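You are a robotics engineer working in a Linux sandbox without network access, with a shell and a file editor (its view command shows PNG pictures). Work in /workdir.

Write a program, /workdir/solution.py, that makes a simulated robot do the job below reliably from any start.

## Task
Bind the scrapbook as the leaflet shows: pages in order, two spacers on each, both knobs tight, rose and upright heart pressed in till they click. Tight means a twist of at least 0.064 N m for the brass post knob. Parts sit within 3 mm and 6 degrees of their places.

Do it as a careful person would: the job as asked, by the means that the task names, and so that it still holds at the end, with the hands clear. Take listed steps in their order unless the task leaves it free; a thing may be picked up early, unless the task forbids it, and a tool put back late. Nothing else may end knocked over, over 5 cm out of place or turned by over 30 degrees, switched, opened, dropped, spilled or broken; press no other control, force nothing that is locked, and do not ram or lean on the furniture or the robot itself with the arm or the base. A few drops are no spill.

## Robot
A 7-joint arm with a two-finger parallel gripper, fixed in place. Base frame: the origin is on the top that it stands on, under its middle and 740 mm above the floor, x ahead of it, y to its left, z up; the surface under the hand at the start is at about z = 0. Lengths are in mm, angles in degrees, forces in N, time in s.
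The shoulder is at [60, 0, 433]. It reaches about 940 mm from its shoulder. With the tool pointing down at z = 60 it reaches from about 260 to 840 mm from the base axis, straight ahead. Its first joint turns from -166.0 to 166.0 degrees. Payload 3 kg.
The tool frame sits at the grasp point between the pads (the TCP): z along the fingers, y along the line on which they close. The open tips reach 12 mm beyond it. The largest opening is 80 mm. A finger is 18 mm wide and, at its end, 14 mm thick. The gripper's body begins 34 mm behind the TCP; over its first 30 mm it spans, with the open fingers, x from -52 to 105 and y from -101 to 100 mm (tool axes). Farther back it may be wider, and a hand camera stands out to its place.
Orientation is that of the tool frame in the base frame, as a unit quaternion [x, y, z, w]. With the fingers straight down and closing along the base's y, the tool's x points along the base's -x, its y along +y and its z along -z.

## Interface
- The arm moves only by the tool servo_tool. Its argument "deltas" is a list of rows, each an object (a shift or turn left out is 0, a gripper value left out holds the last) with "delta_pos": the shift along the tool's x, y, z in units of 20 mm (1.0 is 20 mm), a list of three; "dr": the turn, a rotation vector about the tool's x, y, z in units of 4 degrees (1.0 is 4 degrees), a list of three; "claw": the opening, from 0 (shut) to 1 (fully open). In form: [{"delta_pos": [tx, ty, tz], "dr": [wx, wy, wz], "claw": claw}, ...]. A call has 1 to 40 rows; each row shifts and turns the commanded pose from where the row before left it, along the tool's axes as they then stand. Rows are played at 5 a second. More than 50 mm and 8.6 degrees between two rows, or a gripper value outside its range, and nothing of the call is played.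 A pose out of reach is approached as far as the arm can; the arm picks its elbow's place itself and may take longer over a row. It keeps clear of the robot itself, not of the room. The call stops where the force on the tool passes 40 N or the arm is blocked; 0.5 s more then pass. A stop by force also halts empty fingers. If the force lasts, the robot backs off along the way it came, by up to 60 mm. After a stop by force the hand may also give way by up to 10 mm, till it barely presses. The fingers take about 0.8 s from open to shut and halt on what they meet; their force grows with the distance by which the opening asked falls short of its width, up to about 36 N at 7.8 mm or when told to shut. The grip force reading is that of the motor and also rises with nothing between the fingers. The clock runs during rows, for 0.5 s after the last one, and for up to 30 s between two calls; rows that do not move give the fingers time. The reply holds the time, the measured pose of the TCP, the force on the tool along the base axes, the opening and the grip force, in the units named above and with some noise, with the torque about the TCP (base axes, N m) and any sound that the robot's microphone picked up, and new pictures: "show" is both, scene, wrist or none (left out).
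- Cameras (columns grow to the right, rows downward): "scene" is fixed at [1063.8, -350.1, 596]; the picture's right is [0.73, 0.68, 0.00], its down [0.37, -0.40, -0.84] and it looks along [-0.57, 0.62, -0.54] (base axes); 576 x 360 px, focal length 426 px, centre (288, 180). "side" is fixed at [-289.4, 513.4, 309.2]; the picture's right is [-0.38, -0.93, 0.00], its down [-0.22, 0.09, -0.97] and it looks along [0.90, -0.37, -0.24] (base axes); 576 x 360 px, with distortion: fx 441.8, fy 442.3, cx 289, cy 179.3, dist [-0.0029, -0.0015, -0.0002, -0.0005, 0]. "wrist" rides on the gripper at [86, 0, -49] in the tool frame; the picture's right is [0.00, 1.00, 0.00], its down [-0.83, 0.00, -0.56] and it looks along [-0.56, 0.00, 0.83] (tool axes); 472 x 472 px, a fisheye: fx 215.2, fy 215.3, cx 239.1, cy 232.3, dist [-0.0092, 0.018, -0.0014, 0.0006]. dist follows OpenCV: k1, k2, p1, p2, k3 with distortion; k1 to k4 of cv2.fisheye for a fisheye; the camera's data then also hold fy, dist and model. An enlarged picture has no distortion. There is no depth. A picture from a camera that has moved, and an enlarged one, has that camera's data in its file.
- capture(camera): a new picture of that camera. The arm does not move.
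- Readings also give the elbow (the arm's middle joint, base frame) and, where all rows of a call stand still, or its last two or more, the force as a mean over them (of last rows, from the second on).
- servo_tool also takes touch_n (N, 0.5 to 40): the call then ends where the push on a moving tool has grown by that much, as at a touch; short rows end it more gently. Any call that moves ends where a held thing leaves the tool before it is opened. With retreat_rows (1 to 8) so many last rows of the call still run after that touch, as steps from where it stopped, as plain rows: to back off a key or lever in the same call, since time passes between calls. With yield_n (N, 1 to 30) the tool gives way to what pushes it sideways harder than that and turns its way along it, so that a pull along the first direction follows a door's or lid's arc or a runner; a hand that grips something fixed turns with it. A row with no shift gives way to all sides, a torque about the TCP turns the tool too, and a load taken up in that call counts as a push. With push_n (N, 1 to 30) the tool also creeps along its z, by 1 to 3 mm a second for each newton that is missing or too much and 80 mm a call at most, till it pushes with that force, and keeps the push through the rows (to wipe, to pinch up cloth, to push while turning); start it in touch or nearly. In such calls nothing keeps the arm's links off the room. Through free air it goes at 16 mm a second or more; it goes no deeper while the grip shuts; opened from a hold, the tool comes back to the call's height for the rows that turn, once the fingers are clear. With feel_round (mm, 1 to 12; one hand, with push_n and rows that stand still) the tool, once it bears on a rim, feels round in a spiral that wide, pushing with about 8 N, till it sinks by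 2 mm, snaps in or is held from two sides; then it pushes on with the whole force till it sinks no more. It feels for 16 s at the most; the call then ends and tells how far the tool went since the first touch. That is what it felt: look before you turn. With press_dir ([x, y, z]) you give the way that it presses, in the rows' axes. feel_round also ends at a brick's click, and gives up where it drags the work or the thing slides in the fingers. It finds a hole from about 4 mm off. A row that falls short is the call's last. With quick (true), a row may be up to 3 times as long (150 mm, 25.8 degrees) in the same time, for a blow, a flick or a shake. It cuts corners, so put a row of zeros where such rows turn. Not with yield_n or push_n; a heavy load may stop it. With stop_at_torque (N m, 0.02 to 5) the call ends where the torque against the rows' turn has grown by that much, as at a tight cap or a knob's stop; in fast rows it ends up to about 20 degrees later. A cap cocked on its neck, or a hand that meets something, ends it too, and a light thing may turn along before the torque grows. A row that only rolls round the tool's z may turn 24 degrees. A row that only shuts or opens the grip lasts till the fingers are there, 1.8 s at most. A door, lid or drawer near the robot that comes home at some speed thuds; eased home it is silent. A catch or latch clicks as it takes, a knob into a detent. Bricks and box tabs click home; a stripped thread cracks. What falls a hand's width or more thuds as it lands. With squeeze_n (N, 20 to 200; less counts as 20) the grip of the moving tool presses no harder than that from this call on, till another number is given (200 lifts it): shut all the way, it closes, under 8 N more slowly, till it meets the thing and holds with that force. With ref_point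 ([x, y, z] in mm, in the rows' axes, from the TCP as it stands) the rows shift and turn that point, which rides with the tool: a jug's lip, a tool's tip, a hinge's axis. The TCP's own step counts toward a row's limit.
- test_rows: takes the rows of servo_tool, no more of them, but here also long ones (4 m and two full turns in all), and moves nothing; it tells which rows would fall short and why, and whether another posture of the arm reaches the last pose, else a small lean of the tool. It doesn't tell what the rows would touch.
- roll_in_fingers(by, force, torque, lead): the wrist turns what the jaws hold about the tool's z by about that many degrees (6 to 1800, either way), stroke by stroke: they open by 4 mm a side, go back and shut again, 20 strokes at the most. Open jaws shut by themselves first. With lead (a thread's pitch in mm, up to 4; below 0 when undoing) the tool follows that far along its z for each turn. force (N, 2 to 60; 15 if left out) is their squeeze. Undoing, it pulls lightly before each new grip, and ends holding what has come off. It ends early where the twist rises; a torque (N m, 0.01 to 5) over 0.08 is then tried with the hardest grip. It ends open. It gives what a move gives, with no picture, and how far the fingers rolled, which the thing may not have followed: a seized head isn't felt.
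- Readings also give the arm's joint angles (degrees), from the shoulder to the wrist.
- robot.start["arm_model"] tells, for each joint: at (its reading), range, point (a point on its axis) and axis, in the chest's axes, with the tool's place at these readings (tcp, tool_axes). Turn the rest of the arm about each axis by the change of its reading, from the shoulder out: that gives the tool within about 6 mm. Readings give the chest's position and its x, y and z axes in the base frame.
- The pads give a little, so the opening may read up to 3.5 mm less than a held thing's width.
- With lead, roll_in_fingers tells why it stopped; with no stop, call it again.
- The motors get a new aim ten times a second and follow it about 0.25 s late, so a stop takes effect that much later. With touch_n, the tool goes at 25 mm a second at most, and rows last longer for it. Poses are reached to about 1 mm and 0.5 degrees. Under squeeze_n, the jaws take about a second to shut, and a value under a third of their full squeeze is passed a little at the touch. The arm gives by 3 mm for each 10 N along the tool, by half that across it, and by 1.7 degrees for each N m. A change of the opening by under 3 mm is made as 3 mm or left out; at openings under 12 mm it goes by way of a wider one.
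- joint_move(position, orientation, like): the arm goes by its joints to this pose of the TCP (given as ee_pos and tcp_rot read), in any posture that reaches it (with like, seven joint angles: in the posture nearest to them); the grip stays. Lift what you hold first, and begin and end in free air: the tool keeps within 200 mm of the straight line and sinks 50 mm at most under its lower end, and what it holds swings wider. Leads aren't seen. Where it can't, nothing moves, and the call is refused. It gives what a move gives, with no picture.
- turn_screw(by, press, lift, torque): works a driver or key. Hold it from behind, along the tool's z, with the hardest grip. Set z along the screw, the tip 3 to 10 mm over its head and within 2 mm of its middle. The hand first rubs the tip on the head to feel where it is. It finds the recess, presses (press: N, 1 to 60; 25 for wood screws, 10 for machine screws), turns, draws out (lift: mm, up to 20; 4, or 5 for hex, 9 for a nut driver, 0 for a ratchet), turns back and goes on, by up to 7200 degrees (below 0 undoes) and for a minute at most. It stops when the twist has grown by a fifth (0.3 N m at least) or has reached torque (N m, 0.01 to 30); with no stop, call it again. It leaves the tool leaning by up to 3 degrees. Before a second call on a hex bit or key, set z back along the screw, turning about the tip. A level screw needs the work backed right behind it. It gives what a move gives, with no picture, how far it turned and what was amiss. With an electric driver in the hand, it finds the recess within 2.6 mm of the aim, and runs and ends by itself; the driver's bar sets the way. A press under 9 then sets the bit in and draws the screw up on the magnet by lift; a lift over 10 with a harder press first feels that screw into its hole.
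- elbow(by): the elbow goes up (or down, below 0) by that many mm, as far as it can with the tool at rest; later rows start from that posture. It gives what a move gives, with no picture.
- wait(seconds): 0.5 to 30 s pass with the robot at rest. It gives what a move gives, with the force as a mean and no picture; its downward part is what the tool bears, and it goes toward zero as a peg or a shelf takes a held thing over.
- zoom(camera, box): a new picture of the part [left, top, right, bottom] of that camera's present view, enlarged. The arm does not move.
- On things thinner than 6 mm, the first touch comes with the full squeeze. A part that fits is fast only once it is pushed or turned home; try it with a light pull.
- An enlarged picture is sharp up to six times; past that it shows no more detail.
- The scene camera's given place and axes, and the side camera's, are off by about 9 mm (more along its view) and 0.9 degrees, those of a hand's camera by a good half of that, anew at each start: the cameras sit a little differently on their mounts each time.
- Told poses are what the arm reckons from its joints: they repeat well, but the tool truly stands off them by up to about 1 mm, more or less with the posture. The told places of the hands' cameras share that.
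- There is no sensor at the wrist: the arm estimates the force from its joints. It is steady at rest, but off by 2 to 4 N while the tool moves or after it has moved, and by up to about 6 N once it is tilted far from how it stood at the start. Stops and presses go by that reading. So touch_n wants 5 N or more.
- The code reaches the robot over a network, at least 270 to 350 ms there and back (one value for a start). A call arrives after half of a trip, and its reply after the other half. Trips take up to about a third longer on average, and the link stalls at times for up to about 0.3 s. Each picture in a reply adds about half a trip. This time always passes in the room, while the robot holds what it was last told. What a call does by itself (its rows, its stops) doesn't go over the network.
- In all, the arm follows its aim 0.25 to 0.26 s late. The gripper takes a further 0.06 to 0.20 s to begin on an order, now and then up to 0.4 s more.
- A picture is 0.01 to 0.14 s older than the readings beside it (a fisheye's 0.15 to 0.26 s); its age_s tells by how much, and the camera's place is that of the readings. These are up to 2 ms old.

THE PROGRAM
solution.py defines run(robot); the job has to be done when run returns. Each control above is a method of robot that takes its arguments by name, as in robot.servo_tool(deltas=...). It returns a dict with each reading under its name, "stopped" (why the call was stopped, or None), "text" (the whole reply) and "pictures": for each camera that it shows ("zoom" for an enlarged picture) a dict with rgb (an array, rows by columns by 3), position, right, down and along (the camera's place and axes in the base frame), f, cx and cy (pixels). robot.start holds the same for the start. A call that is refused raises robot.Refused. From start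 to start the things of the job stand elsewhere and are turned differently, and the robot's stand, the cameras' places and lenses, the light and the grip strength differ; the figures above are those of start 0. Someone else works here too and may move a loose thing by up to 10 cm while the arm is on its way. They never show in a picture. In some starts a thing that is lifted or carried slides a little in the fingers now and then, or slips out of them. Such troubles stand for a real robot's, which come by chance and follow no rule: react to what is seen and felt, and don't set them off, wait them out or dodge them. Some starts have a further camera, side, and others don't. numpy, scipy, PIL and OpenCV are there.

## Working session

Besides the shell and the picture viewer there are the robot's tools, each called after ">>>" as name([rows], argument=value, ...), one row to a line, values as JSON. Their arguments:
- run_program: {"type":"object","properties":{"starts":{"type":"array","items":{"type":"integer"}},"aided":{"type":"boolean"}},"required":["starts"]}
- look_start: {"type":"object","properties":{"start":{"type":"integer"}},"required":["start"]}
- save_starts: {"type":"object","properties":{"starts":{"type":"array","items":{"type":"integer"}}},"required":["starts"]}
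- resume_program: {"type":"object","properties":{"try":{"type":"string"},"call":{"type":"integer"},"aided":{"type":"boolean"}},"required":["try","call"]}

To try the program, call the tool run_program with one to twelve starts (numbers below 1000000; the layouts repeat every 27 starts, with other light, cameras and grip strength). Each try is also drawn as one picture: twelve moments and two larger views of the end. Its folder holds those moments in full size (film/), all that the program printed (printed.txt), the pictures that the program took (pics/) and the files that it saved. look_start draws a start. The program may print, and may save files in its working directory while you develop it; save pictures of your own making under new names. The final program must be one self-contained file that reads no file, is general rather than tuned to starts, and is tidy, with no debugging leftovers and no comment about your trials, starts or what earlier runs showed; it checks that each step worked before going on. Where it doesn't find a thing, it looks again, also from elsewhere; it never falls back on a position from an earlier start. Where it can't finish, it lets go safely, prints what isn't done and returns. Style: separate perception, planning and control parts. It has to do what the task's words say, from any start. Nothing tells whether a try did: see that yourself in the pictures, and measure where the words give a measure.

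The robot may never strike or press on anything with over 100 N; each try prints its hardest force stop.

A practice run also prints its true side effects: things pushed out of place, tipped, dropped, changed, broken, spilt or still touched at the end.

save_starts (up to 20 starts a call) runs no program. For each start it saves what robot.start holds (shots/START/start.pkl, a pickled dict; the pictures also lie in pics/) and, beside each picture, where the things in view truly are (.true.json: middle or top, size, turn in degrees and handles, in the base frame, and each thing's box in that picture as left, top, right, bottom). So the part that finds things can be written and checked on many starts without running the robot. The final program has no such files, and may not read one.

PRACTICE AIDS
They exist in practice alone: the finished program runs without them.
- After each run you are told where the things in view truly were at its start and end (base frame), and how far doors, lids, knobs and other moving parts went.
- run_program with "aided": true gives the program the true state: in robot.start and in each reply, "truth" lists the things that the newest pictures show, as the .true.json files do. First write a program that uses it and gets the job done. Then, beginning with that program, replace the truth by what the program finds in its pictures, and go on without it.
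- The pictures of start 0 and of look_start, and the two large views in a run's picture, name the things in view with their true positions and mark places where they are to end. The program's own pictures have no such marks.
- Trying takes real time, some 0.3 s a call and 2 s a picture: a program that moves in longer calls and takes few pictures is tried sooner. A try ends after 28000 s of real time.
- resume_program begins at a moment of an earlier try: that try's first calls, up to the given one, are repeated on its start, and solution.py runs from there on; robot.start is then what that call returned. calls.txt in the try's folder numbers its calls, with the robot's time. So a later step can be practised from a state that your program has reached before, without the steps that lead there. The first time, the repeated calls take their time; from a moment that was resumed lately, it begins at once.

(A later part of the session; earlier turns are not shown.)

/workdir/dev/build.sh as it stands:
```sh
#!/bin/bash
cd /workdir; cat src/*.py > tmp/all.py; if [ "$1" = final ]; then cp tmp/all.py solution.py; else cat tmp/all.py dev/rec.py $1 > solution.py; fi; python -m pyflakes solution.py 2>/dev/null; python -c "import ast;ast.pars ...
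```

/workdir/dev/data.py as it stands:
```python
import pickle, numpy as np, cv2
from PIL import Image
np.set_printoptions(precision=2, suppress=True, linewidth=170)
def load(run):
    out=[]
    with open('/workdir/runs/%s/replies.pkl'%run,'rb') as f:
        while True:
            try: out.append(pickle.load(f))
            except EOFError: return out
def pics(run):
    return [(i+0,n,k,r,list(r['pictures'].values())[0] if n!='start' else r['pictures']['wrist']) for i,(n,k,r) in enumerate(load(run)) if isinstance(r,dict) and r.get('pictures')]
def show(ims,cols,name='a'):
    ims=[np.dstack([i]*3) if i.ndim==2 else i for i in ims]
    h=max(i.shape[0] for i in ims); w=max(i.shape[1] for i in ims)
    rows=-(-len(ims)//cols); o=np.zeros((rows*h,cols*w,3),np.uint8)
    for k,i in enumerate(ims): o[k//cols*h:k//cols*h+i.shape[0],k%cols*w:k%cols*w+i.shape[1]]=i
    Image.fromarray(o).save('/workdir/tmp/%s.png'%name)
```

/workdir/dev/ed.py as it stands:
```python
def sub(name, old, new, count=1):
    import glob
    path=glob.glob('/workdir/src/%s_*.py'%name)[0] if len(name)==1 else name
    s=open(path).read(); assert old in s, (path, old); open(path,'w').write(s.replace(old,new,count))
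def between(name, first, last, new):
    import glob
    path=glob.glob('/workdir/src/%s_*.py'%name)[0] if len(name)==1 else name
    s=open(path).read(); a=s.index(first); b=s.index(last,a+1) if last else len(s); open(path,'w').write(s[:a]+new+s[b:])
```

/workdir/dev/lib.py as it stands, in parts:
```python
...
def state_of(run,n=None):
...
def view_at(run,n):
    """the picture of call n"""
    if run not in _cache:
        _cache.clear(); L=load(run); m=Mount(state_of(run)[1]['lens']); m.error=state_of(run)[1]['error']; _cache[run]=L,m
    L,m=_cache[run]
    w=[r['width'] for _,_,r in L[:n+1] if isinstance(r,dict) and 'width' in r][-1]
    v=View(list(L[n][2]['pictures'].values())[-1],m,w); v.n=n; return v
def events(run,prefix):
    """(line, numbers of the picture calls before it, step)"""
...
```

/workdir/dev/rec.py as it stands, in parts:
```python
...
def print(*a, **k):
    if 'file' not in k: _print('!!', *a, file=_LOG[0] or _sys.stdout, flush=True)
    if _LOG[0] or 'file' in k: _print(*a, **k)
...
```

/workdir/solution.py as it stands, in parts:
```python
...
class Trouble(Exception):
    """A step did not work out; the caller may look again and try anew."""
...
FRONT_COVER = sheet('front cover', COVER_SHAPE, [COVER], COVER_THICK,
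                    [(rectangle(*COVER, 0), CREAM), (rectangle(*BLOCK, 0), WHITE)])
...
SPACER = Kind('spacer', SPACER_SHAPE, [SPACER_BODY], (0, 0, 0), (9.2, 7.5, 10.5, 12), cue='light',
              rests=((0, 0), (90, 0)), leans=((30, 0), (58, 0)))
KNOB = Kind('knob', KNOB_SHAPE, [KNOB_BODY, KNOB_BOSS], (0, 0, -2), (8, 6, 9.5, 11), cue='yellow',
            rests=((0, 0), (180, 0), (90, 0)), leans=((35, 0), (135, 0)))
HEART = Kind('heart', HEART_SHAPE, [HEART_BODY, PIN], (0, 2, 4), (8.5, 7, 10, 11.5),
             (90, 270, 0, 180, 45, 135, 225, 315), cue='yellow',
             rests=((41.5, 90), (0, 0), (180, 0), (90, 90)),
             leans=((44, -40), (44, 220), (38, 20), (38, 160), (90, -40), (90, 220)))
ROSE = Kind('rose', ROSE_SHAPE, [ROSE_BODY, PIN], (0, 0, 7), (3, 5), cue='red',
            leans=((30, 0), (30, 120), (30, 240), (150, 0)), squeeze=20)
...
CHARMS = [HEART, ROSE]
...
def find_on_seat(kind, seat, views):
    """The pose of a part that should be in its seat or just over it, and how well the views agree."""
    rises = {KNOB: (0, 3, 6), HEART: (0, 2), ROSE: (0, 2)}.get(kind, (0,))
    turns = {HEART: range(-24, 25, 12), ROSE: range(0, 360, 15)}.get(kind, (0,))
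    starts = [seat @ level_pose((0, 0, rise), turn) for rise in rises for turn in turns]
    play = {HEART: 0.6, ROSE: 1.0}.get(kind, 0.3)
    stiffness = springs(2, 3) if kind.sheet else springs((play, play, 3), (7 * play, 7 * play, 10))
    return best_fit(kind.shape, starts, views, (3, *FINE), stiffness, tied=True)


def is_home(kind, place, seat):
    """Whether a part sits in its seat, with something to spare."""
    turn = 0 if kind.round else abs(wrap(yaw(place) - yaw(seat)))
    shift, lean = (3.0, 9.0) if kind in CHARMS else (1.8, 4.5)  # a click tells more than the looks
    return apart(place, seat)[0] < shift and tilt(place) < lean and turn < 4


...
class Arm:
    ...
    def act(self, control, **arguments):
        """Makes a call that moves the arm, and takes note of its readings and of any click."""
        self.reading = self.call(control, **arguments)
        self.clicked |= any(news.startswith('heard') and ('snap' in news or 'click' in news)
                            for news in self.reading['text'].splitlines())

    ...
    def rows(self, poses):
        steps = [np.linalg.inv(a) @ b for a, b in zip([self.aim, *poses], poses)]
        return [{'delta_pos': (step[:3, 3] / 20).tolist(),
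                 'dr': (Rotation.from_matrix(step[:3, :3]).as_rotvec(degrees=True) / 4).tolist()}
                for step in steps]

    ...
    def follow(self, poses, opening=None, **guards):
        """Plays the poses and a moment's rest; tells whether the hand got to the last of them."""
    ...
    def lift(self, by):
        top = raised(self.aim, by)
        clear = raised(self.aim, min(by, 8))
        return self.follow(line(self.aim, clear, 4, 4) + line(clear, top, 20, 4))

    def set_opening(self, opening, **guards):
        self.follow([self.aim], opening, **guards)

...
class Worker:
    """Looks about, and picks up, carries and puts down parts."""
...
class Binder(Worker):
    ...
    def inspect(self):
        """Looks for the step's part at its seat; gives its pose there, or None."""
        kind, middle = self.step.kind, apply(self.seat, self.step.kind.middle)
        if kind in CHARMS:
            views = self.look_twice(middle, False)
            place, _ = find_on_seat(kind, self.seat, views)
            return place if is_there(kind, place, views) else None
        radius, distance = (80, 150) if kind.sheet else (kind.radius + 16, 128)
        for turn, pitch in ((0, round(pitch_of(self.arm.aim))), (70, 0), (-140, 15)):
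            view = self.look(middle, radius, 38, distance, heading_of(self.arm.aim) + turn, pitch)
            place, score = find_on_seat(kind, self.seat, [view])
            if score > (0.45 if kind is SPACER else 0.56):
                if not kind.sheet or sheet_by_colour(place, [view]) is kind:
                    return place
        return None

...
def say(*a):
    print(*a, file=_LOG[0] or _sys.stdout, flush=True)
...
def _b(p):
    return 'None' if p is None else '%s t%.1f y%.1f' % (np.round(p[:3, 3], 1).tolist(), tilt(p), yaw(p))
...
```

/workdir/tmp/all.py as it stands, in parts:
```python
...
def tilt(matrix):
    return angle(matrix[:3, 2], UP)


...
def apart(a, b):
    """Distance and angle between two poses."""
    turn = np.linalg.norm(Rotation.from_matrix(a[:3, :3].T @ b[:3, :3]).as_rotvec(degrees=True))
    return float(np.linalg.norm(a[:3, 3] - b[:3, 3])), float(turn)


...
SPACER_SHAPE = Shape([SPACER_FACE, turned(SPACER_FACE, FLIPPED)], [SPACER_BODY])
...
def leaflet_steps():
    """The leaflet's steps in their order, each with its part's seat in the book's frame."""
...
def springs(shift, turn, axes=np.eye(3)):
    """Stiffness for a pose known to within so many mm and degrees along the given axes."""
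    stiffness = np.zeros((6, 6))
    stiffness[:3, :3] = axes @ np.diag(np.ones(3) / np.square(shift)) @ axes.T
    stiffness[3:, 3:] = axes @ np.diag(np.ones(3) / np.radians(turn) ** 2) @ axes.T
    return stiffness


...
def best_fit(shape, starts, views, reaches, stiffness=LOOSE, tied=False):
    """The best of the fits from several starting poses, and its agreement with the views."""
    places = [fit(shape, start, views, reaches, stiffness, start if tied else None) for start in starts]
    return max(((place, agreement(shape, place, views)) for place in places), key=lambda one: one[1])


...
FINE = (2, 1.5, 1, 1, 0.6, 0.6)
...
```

View /workdir/tmp/a.png

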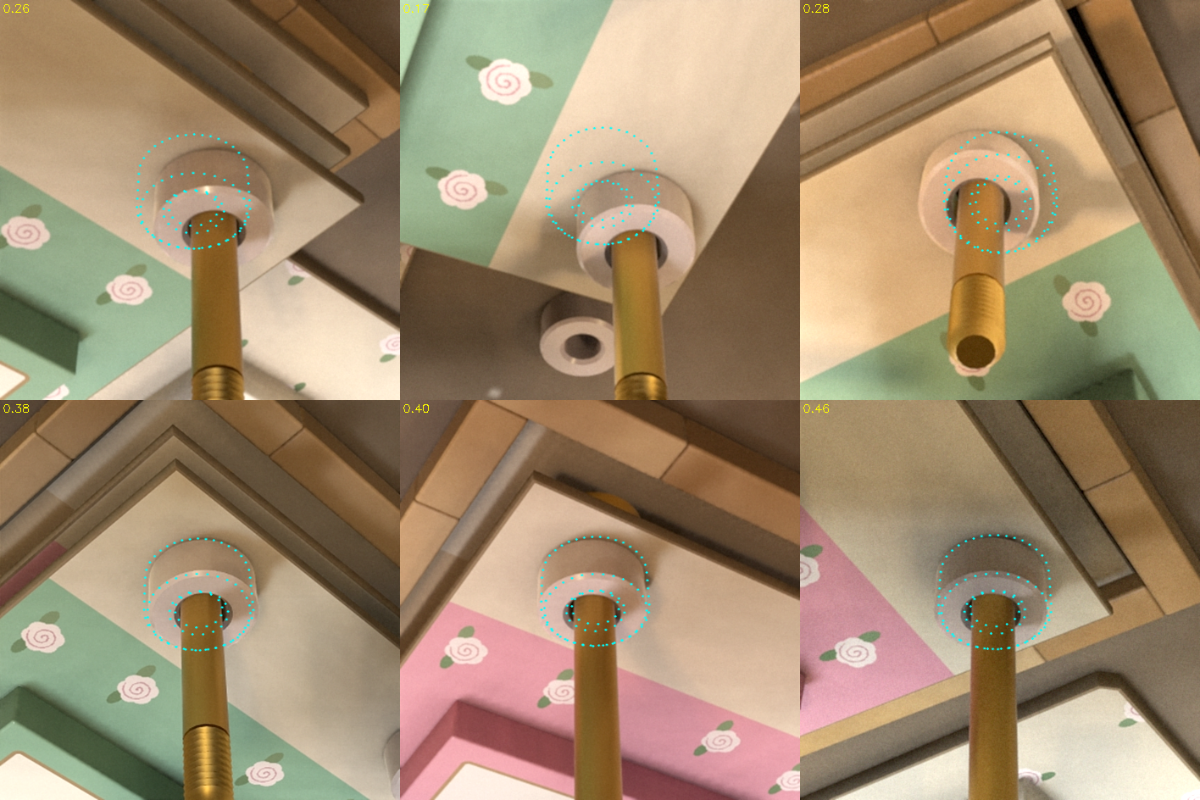

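```bash
cd /workdir/dev; cat > u39.py <<'EOF'
from lib import *
res={}
for r in sorted(glob.glob('/workdir/runs/02[2-8]*_start*')):
    run=os.path.basename(r)
    if not glob.glob(r+'/state_*') or run[:3]=='027': continue
    for line,P,step in events(run,'< find_on_seat'):
        if 'spacer' not in step: continue
        s0=float(re.search(r'y[-\d.]+ ([\d.]+)',line).group(1))
        try: S,d=state_of(run,P[-1]); v=view_at(run,P[-1])
        except Exception: continue
        seat=S.book@[s for s in leaflet_steps() if s.name==step][0].seat
        for play in (0.3,0.6,1.0):
            p,s=best_fit(SPACER_SHAPE,[seat],[v],(3,*FINE),springs((play,play,3),(2.1,2.1,10)),tied=True)
            res.setdefault((play,s0>0.3),[]).append((s,apart(p,seat)[0],tilt(p)))
for k,v in sorted(res.items()):
    v=np.array(v); print(k,len(v),np.percentile(v[:,0],(0,3,10,50,100)).round(2),np.percentile(v[:,1],(50,90,100)).round(2),v[:,2].max().round(1))
EOF
python u39.py
```

```text
(0.3, False) 9 [0.18 0.18 0.18 0.21 0.27] [1.   3.34 3.73] 0.7
(0.3, True) 105 [0.38 0.5  0.53 0.62 0.77] [0.68 1.31 1.85] 1.8
(0.6, False) 9 [0.2  0.2  0.2  0.21 0.27] [0.69 3.02 3.39] 0.8
(0.6, True) 105 [0.51 0.52 0.56 0.63 0.77] [0.76 1.37 1.76] 1.3
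(1.0, False) 9 [0.2  0.2  0.2  0.22 0.26] [1.1  2.53 2.91] 0.6
(1.0, True) 105 [0.5  0.52 0.56 0.64 0.83] [0.88 1.44 1.88] 1.2
```

```bash
cd /workdir/dev; cat > u40.py <<'EOF'
from lib import *
import collections
D=collections.defaultdict(list)
for r in sorted(glob.glob('/workdir/runs/02[2-9]*_start*')+glob.glob('/workdir/runs/03*_start*')):
    run=os.path.basename(r); step=''; last=None
    if not os.path.exists(r+'/log.txt'): continue
    for l in open(r+'/log.txt'):
        if '======== ' in l or 'is bound' in l:
            if last: D['spacer' if 'spacer' in step else 'knob' if 'knob' in step else 'page' if 'page' in step else step].append(last)
            step=l.split('======== ')[-1].split(' (')[0]; last=None
        m=re.match(r'< find_on_seat (\[.*?\]) t([\d.]+) y([-\d.]+)',l)
        if m: p=eval(m.group(1)); last=(np.hypot(*p[:2]),p[2],np.linalg.norm(p),float(m.group(2)),abs(float(m.group(3))))
for k,v in D.items():
    v=np.array(v); print(k,len(v),'xy',np.percentile(v[:,0],(50,100)).round(1),'z',np.percentile(v[:,1],(0,50,100)).round(1),'d',np.percentile(v[:,2],(50,90,100)).round(1),'tilt',np.percentile(v[:,3],(50,100)).round(1),'yaw',np.percentile(v[:,4],(50,100)).round(1))
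EOF
python u40.py
```

```text
page 51 xy [0.4 1.3] z [-0.5 -0.1  0.5] d [0.5 1.  1.3] tilt [0.2 0.5] yaw [0.1 0.8]
spacer 102 xy [0.2 0.9] z [-1.3  0.5  1.6] d [0.7 1.3 1.7] tilt [0.5 1.8] yaw [1.  3.1]
front cover 12 xy [0.6 0.9] z [-0.7 -0.1  0.2] d [0.6 0.9 1. ] tilt [0.1 0.4] yaw [0.2 0.5]
knob 24 xy [0.3 1. ] z [-0.8  0.8  1.6] d [0.9 1.3 1.6] tilt [0.6 1.3] yaw [1.1 3.5]
heart 11 xy [0.6 1.7] z [0.4 0.8 1.6] d [1.  1.7 2.3] tilt [0.6 1.5] yaw [0.6 2.1]
rose 11 xy [0.9 1.6] z [0.9 1.3 1.7] d [1.6 1.9 2.3] tilt [2.3 3.8] yaw [ 44.  166.1]
```

```bash
cd /workdir/dev; cat > e5.py <<'EOF'
from ed import *
sub('e', "play = {HEART: 0.6, ROSE: 1.0}.get(kind, 0.3)", "play = {KNOB: 0.3, ROSE: 1.0}.get(kind, 0.6)")
sub('e', "(3.0, 9.0) if kind in CHARMS else (1.8, 4.5)", "(3.0, 9.0) if kind in CHARMS else (2.5, 5.0)")
sub('h', "if score > (0.45 if kind is SPACER else 0.56):", "if score > (0.41 if kind is SPACER else 0.6):")
EOF
python e5.py; cat > x4.py <<'EOF'
# staged drops: parts are let fall, while moving, on their way to the book
import random
def stage(w, rng, chance):
    done = set()
    go = Worker.run_along
    def run_along(self, poses, opening=None):
        if self.held is not None and self.step.name not in done and len(poses) > 3:
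            done.add(self.step.name)
            if rng.random() < chance(self.held):
                n = min(39, max(2, int(len(poses) * rng.uniform(0.55, 1.0))))
                arm = self.arm; rows = arm.rows([*poses[:n], poses[n - 1]])
                rows[max(0, n - 2)]['claw'] = min(1, (arm.width + 9) / 80)
                arm.act(arm.robot.servo_tool, deltas=rows); arm.aim = arm.hand
                say('STAGED DROP', self.held.name, _b(np.linalg.inv(self.scene.book) @ arm.hand @ np.linalg.inv(self.hold)))
                arm.follow([arm.aim] * 2); arm.lift(15); arm.set_opening(0)
                raise Trouble('staged drop')
        return go(self, poses, opening)
    Worker.run_along = run_along
_real = _run
def _run(robot):
    stage(None, random.Random(int(robot.start['ee_pos'][0] * 10)), lambda k: 0.3 if k is SPACER else 0.7 if k.sheet and k is not FRONT_COVER else 0.9)
    _real(robot)
MOST_TRIES = 10
EOF
cd ..; awk 'length>105{print FILENAME": "FNR": "length}' src/*.py; dev/build.sh dev/x4.py; python -c "import runpy; runpy.run_path('solution.py')"
```

```text
src/e_find.py: 155: 109
src/f_plan.py: 239: 106
src/h_job.py: 182: 107
src/h_job.py: 185: 106
src/h_job.py: 266: 106
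2414 solution.py
```

>>> run_program(starts=[181,139,140,142])

```text
start 181: the program ran to its end; ended at 3016 s after 1669 calls; force stops 0; side effects: none; picture: runs/030_start181/film.png
truly, at the start (base frame, mm): pink album page middle [244.0, 338.0, 16.0], turned 179.0 degrees; pearl spacer middle [623.0, 122.0, 4.0], turned 61.0 degrees; pearl spacer middle [476.0, 130.0, 4.0], turned 29.0 degrees; green album page middle [796.0, 149.0, 15.0], turned 44.0 degrees; pearl spacer middle [452.0, 324.0, 15.0], turned 163.0 degrees; pearl spacer middle [354.0, 259.0, 15.0], turned -130.0 degrees; yellow album page middle [264.0, 233.0, 16.0], turned 0.0 degrees; pearl spacer middle [360.0, 303.0, 15.0], turned -10.0 degrees; pearl spacer middle [454.0, 363.0, 15.0], turned 7.0 degrees; blue album page middle [806.0, 359.0, 16.0], turned 89.0 degrees; pearl spacer middle [223.0, 421.0, 15.0], turned 28.0 degrees; pearl spacer middle [451.0, 426.0, 15.0], turned -46.0 degrees; front cover middle [549.0, 359.0, 17.0], turned -177.0 degrees; brass post knob middle [642.0, 184.0, 19.0], turned -157.0 degrees; brass post knob middle [623.0, 238.0, 19.0], turned 85.0 degrees; red paper rose middle [649.0, 325.0, 28.0], turned 0.0 degrees
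truly, at the end (base frame, mm): pink album page middle [527.0, 244.0, 28.0], turned 0.0 degrees; pearl spacer middle [473.0, 217.0, 61.0], turned 73.0 degrees; pearl spacer middle [473.0, 273.0, 61.0], turned 45.0 degrees; green album page middle [527.0, 244.0, 39.0], turned -1.0 degrees; pearl spacer middle [473.0, 217.0, 29.0], turned 157.0 degrees; pearl spacer middle [473.0, 273.0, 40.0], turned -137.0 degrees; yellow album page middle [527.0, 243.0, 49.0], turned -1.0 degrees; pearl spacer middle [473.0, 217.0, 50.0], turned -22.0 degrees; pearl spacer middle [473.0, 272.0, 50.0], turned 6.0 degrees; blue album page middle [527.0, 244.0, 60.0], turned -1.0 degrees; pearl spacer middle [472.0, 216.0, 40.0], turned -10.0 degrees; pearl spacer middle [473.0, 273.0, 29.0], turned -56.0 degrees; front cover middle [521.0, 244.0, 71.0], turned -1.0 degrees; brass post knob middle [473.0, 217.0, 77.0], turned 109.0 degrees; brass post knob middle [473.0, 273.0, 77.0], turned 104.0 degrees; red paper rose middle [649.0, 325.0, 28.0], turned 0.0 degrees
pink page: staged drop
lower spacer on the pink page: staged drop
green page: staged drop
yellow page: staged drop
lower spacer on the yellow page: staged drop
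blue page: staged drop
front cover: staged drop
upper knob: staged drop
lower knob: staged drop
lower knob: stopped in row 8: the held thing left the tool; the commanded pose is now the measured one
heart: staged drop
heart: stopped in row 10: the held thing left the tool; the commanded pose is now the measured one
heart: there is no free spot for the heart
heart: there is no free spot for the heart
heart: there is no free spot for the heart
heart: there is no free spot for the heart
heart: there is no free spot for the heart
Stopped: too many tries. Not done: heart, rose.

start 139: the program ran to its end; ended at 3425 s after 1884 calls; force stops 0; side effects: none; picture: runs/030_start139/film.png
truly, at the start (base frame, mm): pink album page middle [314.0, 311.0, 16.0], turned 0.0 degrees; pearl spacer middle [419.0, 73.0, 4.0], turned 103.0 degrees; pearl spacer middle [545.0, 63.0, 4.0], turned -49.0 degrees; green album page middle [868.0, 141.0, 16.0], turned -2.0 degrees; pearl spacer middle [413.0, 232.0, 15.0], turned -67.0 degrees; pearl spacer middle [661.0, 224.0, 15.0], turned 129.0 degrees; yellow album page middle [314.0, 183.0, 16.0], turned 0.0 degrees; pearl spacer middle [449.0, 340.0, 15.0], turned 26.0 degrees; pearl spacer middle [447.0, 203.0, 15.0], turned 22.0 degrees; blue album page middle [831.0, 320.0, 16.0], turned -83.0 degrees; pearl spacer middle [281.0, 408.0, 4.0], turned 111.0 degrees; pearl spacer middle [329.0, 398.0, 4.0], turned -44.0 degrees; front cover middle [570.0, 321.0, 17.0], turned 0.0 degrees; brass post knob middle [698.0, 155.0, 19.0], turned 0.0 degrees; brass post knob middle [698.0, 210.0, 19.0], turned 0.0 degrees; red paper rose middle [699.0, 275.0, 28.0], turned 0.0 degrees
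truly, at the end (base frame, mm): pink album page middle [577.0, 196.0, 28.0], turned 1.0 degrees; pearl spacer middle [523.0, 223.0, 61.0], turned 112.0 degrees; pearl spacer middle [523.0, 168.0, 50.0], turned -16.0 degrees; green album page middle [577.0, 195.0, 39.0], turned 0.0 degrees; pearl spacer middle [523.0, 168.0, 40.0], turned -79.0 degrees; pearl spacer middle [522.0, 167.0, 29.0], turned 129.0 degrees; yellow album page middle [577.0, 195.0, 49.0], turned 0.0 degrees; pearl spacer middle [523.0, 223.0, 50.0], turned 5.0 degrees; pearl spacer middle [523.0, 224.0, 29.0], turned 22.0 degrees; blue album page middle [577.0, 195.0, 60.0], turned 0.0 degrees; pearl spacer middle [523.0, 167.0, 61.0], turned 92.0 degrees; pearl spacer middle [523.0, 224.0, 40.0], turned -80.0 degrees; front cover middle [571.0, 196.0, 71.0], turned 0.0 degrees; brass post knob middle [523.0, 167.0, 77.0], turned 68.0 degrees; brass post knob middle [523.0, 223.0, 77.0], turned -12.0 degrees; red paper rose middle [584.0, 184.0, 81.0], turned 17.0 degrees
pink page: staged drop
upper spacer on the pink page: staged drop
lower spacer on the green page: staged drop
yellow page: staged drop
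yellow page: no yellow page was found
lower spacer on the yellow page: the spacer is not where it was
lower spacer on the yellow page: staged drop
blue page: staged drop
lower spacer on the blue page: staged drop
front cover: staged drop
upper knob: staged drop
upper knob: the fingers met something on their way to the back cover
upper knob: the fingers met something on their way to the back cover
upper knob: the fingers met something on their way to the back cover
upper knob: the fingers met something on their way to the back cover
lower knob: staged drop
heart: staged drop
rose: staged drop
The scrapbook is bound.

start 140: the program ran to its end; ended at 2612 s after 1411 calls; force stops 0; side effects: none; picture: runs/030_start140/film.png
truly, at the start (base frame, mm): pink album page middle [803.0, -388.0, 16.0], turned -162.0 degrees; pearl spacer middle [566.0, -111.0, 4.0], turned -50.0 degrees; pearl spacer middle [407.0, -136.0, 4.0], turned -32.0 degrees; green album page middle [215.0, -163.0, 16.0], turned -43.0 degrees; pearl spacer middle [594.0, -406.0, 15.0], turned -70.0 degrees; pearl spacer middle [666.0, -416.0, 15.0], turned 156.0 degrees; yellow album page middle [794.0, -233.0, 16.0], turned -75.0 degrees; pearl spacer middle [617.0, -238.0, 15.0], turned 175.0 degrees; pearl spacer middle [604.0, -277.0, 15.0], turned -24.0 degrees; blue album page middle [154.0, -437.0, 15.0], turned -48.0 degrees; pearl spacer middle [700.0, -300.0, 15.0], turned 98.0 degrees; pearl spacer middle [697.0, -361.0, 15.0], turned -19.0 degrees; front cover middle [480.0, -371.0, 17.0], turned -180.0 degrees; brass post knob middle [374.0, -198.0, 19.0], turned -149.0 degrees; brass post knob middle [367.0, -272.0, 19.0], turned 76.0 degrees; red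 paper rose middle [351.0, -325.0, 28.0], turned 180.0 degrees
truly, at the end (base frame, mm): pink album page middle [474.0, -245.0, 28.0], turned -180.0 degrees; pearl spacer middle [528.0, -217.0, 50.0], turned -67.0 degrees; pearl spacer middle [528.0, -274.0, 61.0], turned -156.0 degrees; green album page middle [474.0, -245.0, 39.0], turned -180.0 degrees; pearl spacer middle [529.0, -274.0, 50.0], turned -68.0 degrees; pearl spacer middle [529.0, -274.0, 40.0], turned 158.0 degrees; yellow album page middle [475.0, -246.0, 49.0], turned 180.0 degrees; pearl spacer middle [528.0, -274.0, 29.0], turned 159.0 degrees; pearl spacer middle [528.0, -218.0, 61.0], turned -14.0 degrees; blue album page middle [475.0, -246.0, 60.0], turned -180.0 degrees; pearl spacer middle [528.0, -218.0, 40.0], turned 111.0 degrees; pearl spacer middle [528.0, -217.0, 29.0], turned -19.0 degrees; front cover middle [480.0, -246.0, 71.0], turned -180.0 degrees; brass post knob middle [528.0, -217.0, 77.0], turned -174.0 degrees; brass post knob middle [528.0, -273.0, 77.0], turned 80.0 degrees; red paper rose middle [468.0, -233.0, 81.0], turned 72.0 degrees
pink page: staged drop
upper spacer on the green page: staged drop
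upper spacer on the green page: no way was found to take the spacer
yellow page: staged drop
blue page: staged drop
upper spacer on the blue page: staged drop
lower spacer on the blue page: the spacer is not where it was
lower spacer on the blue page: the spacer is not where it was
lower spacer on the blue page: the spacer is not where it was
front cover: staged drop
lower knob: staged drop
heart: staged drop
rose: staged drop
The scrapbook is bound.

start 142: the program ran to its end; ended at 2202 s after 1378 calls; force stops 0; side effects: none; picture: runs/030_start142/film.png
truly, at the start (base frame, mm): pink album page middle [166.0, 356.0, 16.0], turned -172.0 degrees; pearl spacer middle [358.0, 213.0, 15.0], turned -121.0 degrees; pearl spacer middle [261.0, 149.0, 7.0], turned 168.0 degrees; green album page middle [792.0, 203.0, 16.0], turned -35.0 degrees; pearl spacer middle [382.0, 410.0, 15.0], turned 101.0 degrees; pearl spacer middle [377.0, 249.0, 15.0], turned 50.0 degrees; yellow album page middle [214.0, 233.0, 16.0], turned 0.0 degrees; pearl spacer middle [285.0, 332.0, 15.0], turned -143.0 degrees; pearl spacer middle [333.0, 416.0, 15.0], turned -70.0 degrees; blue album page middle [777.0, 359.0, 16.0], turned 24.0 degrees; pearl spacer middle [564.0, 276.0, 15.0], turned 42.0 degrees; pearl spacer middle [329.0, 286.0, 15.0], turned -18.0 degrees; front cover middle [470.0, 371.0, 17.0], turned 0.0 degrees; brass post knob middle [597.0, 140.0, 11.0], turned -1.0 degrees; brass post knob middle [598.0, 260.0, 19.0], turned 0.0 degrees; red paper rose middle [599.0, 325.0, 28.0], turned 0.0 degrees
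truly, at the end (base frame, mm): pink album page middle [476.0, 244.0, 28.0], turned 0.0 degrees; pearl spacer middle [422.0, 216.0, 51.0], turned -113.0 degrees; pearl spacer middle [261.0, 149.0, 7.0], turned 168.0 degrees; green album page middle [476.0, 244.0, 39.0], turned 0.0 degrees; pearl spacer middle [422.0, 216.0, 29.0], turned 72.0 degrees; pearl spacer middle [422.0, 272.0, 29.0], turned 51.0 degrees; yellow album page middle [476.0, 243.0, 49.0], turned 0.0 degrees; pearl spacer middle [422.0, 272.0, 40.0], turned -164.0 degrees; pearl spacer middle [422.0, 216.0, 40.0], turned -94.0 degrees; blue album page middle [476.0, 245.0, 60.0], turned 0.0 degrees; pearl spacer middle [422.0, 272.0, 61.0], turned -34.0 degrees; front cover middle [470.0, 371.0, 17.0], turned 0.0 degrees; brass post knob middle [597.0, 140.0, 11.0], turned -1.0 degrees; brass post knob middle [598.0, 260.0, 19.0], turned 0.0 degrees; red paper rose middle [598.0, 325.0, 28.0], turned 1.0 degrees; heart charm middle [615.0, 405.0, 18.0], turned 110.0 degrees
pink page: staged drop
pink page: the robot refused a call (row 1 steps farther than a row can; nothing moved)
pink page: a place is out of reach
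lower spacer on the pink page: staged drop
green page: staged drop
yellow page: staged drop
yellow page: no yellow page was found
upper spacer on the yellow page: staged drop
blue page: staged drop
upper spacer on the blue page: the fingers met something on their way to the spacer
lower spacer on the blue page: no spacer was found
lower spacer on the blue page: no spacer was found
lower spacer on the blue page: no spacer was found
lower spacer on the blue page: no spacer was found
lower spacer on the blue page: no spacer was found
lower spacer on the blue page: no spacer was found
lower spacer on the blue page: no spacer was found
lower spacer on the blue page: no spacer was found
lower spacer on the blue page: no spacer was found
lower spacer on the blue page: no spacer was found
Stopped: too many tries. Not done: lower spacer on the blue page, front cover, upper knob, lower knob, heart, rose.
```

```bash
cd /workdir; wc -l src/*.py; ls runs | tail -20; cat dev/build.sh; cat dev/v.sh
```

```text
   158 src/a_head.py
   262 src/b_kit.py
   153 src/c_view.py
   139 src/d_fit.py
   515 src/e_find.py
   368 src/f_plan.py
   136 src/g_arm.py
   571 src/h_job.py
  2302 total
027_start112
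027_start113
027_start114
027_start118
027_start121
027_start126
027_start129
027_start130
027_start131
027_start132
027_start133
028_start136
028_start154
028_start160
028_start161
029_start160
030_start139
030_start140
030_start142
030_start181
#!/bin/bash
cd /workdir; cat src/*.py > tmp/all.py; if [ "$1" = final ]; then cp tmp/all.py solution.py; else cat tmp/all.py dev/rec.py $1 > solution.py; fi; python -m pyflakes solution.py 2>/dev/null; python -c "import ast;ast.parse(open('solution.py').read())"; wc -l solution.py
#!/bin/bash
# v.sh run from-pattern lines [all]
awk -v p="$2" 'index($0,p){f=1} f' /workdir/runs/$1/log.txt | grep -v "test_rows.*every row\|zoom box\|capture\|^< recognise" | sed 's/; mean force[^;]*//; s/ ; q\[[^;]*//; s/ w[0-9]* / /; s/deltas=/n/; s/the force on the tool changed by as much as was asked.*/TOUCH/; s/part at //g; s/z-axis //g' | if [ -z "$4" ]; then grep -v "^  #[0-9]* go [^;]*;[^;]*;[^;]*; w[0-9. ]*$\|is_there False"; else cat; fi | cut -c1-${W:-210} | head -${3:-40}
```

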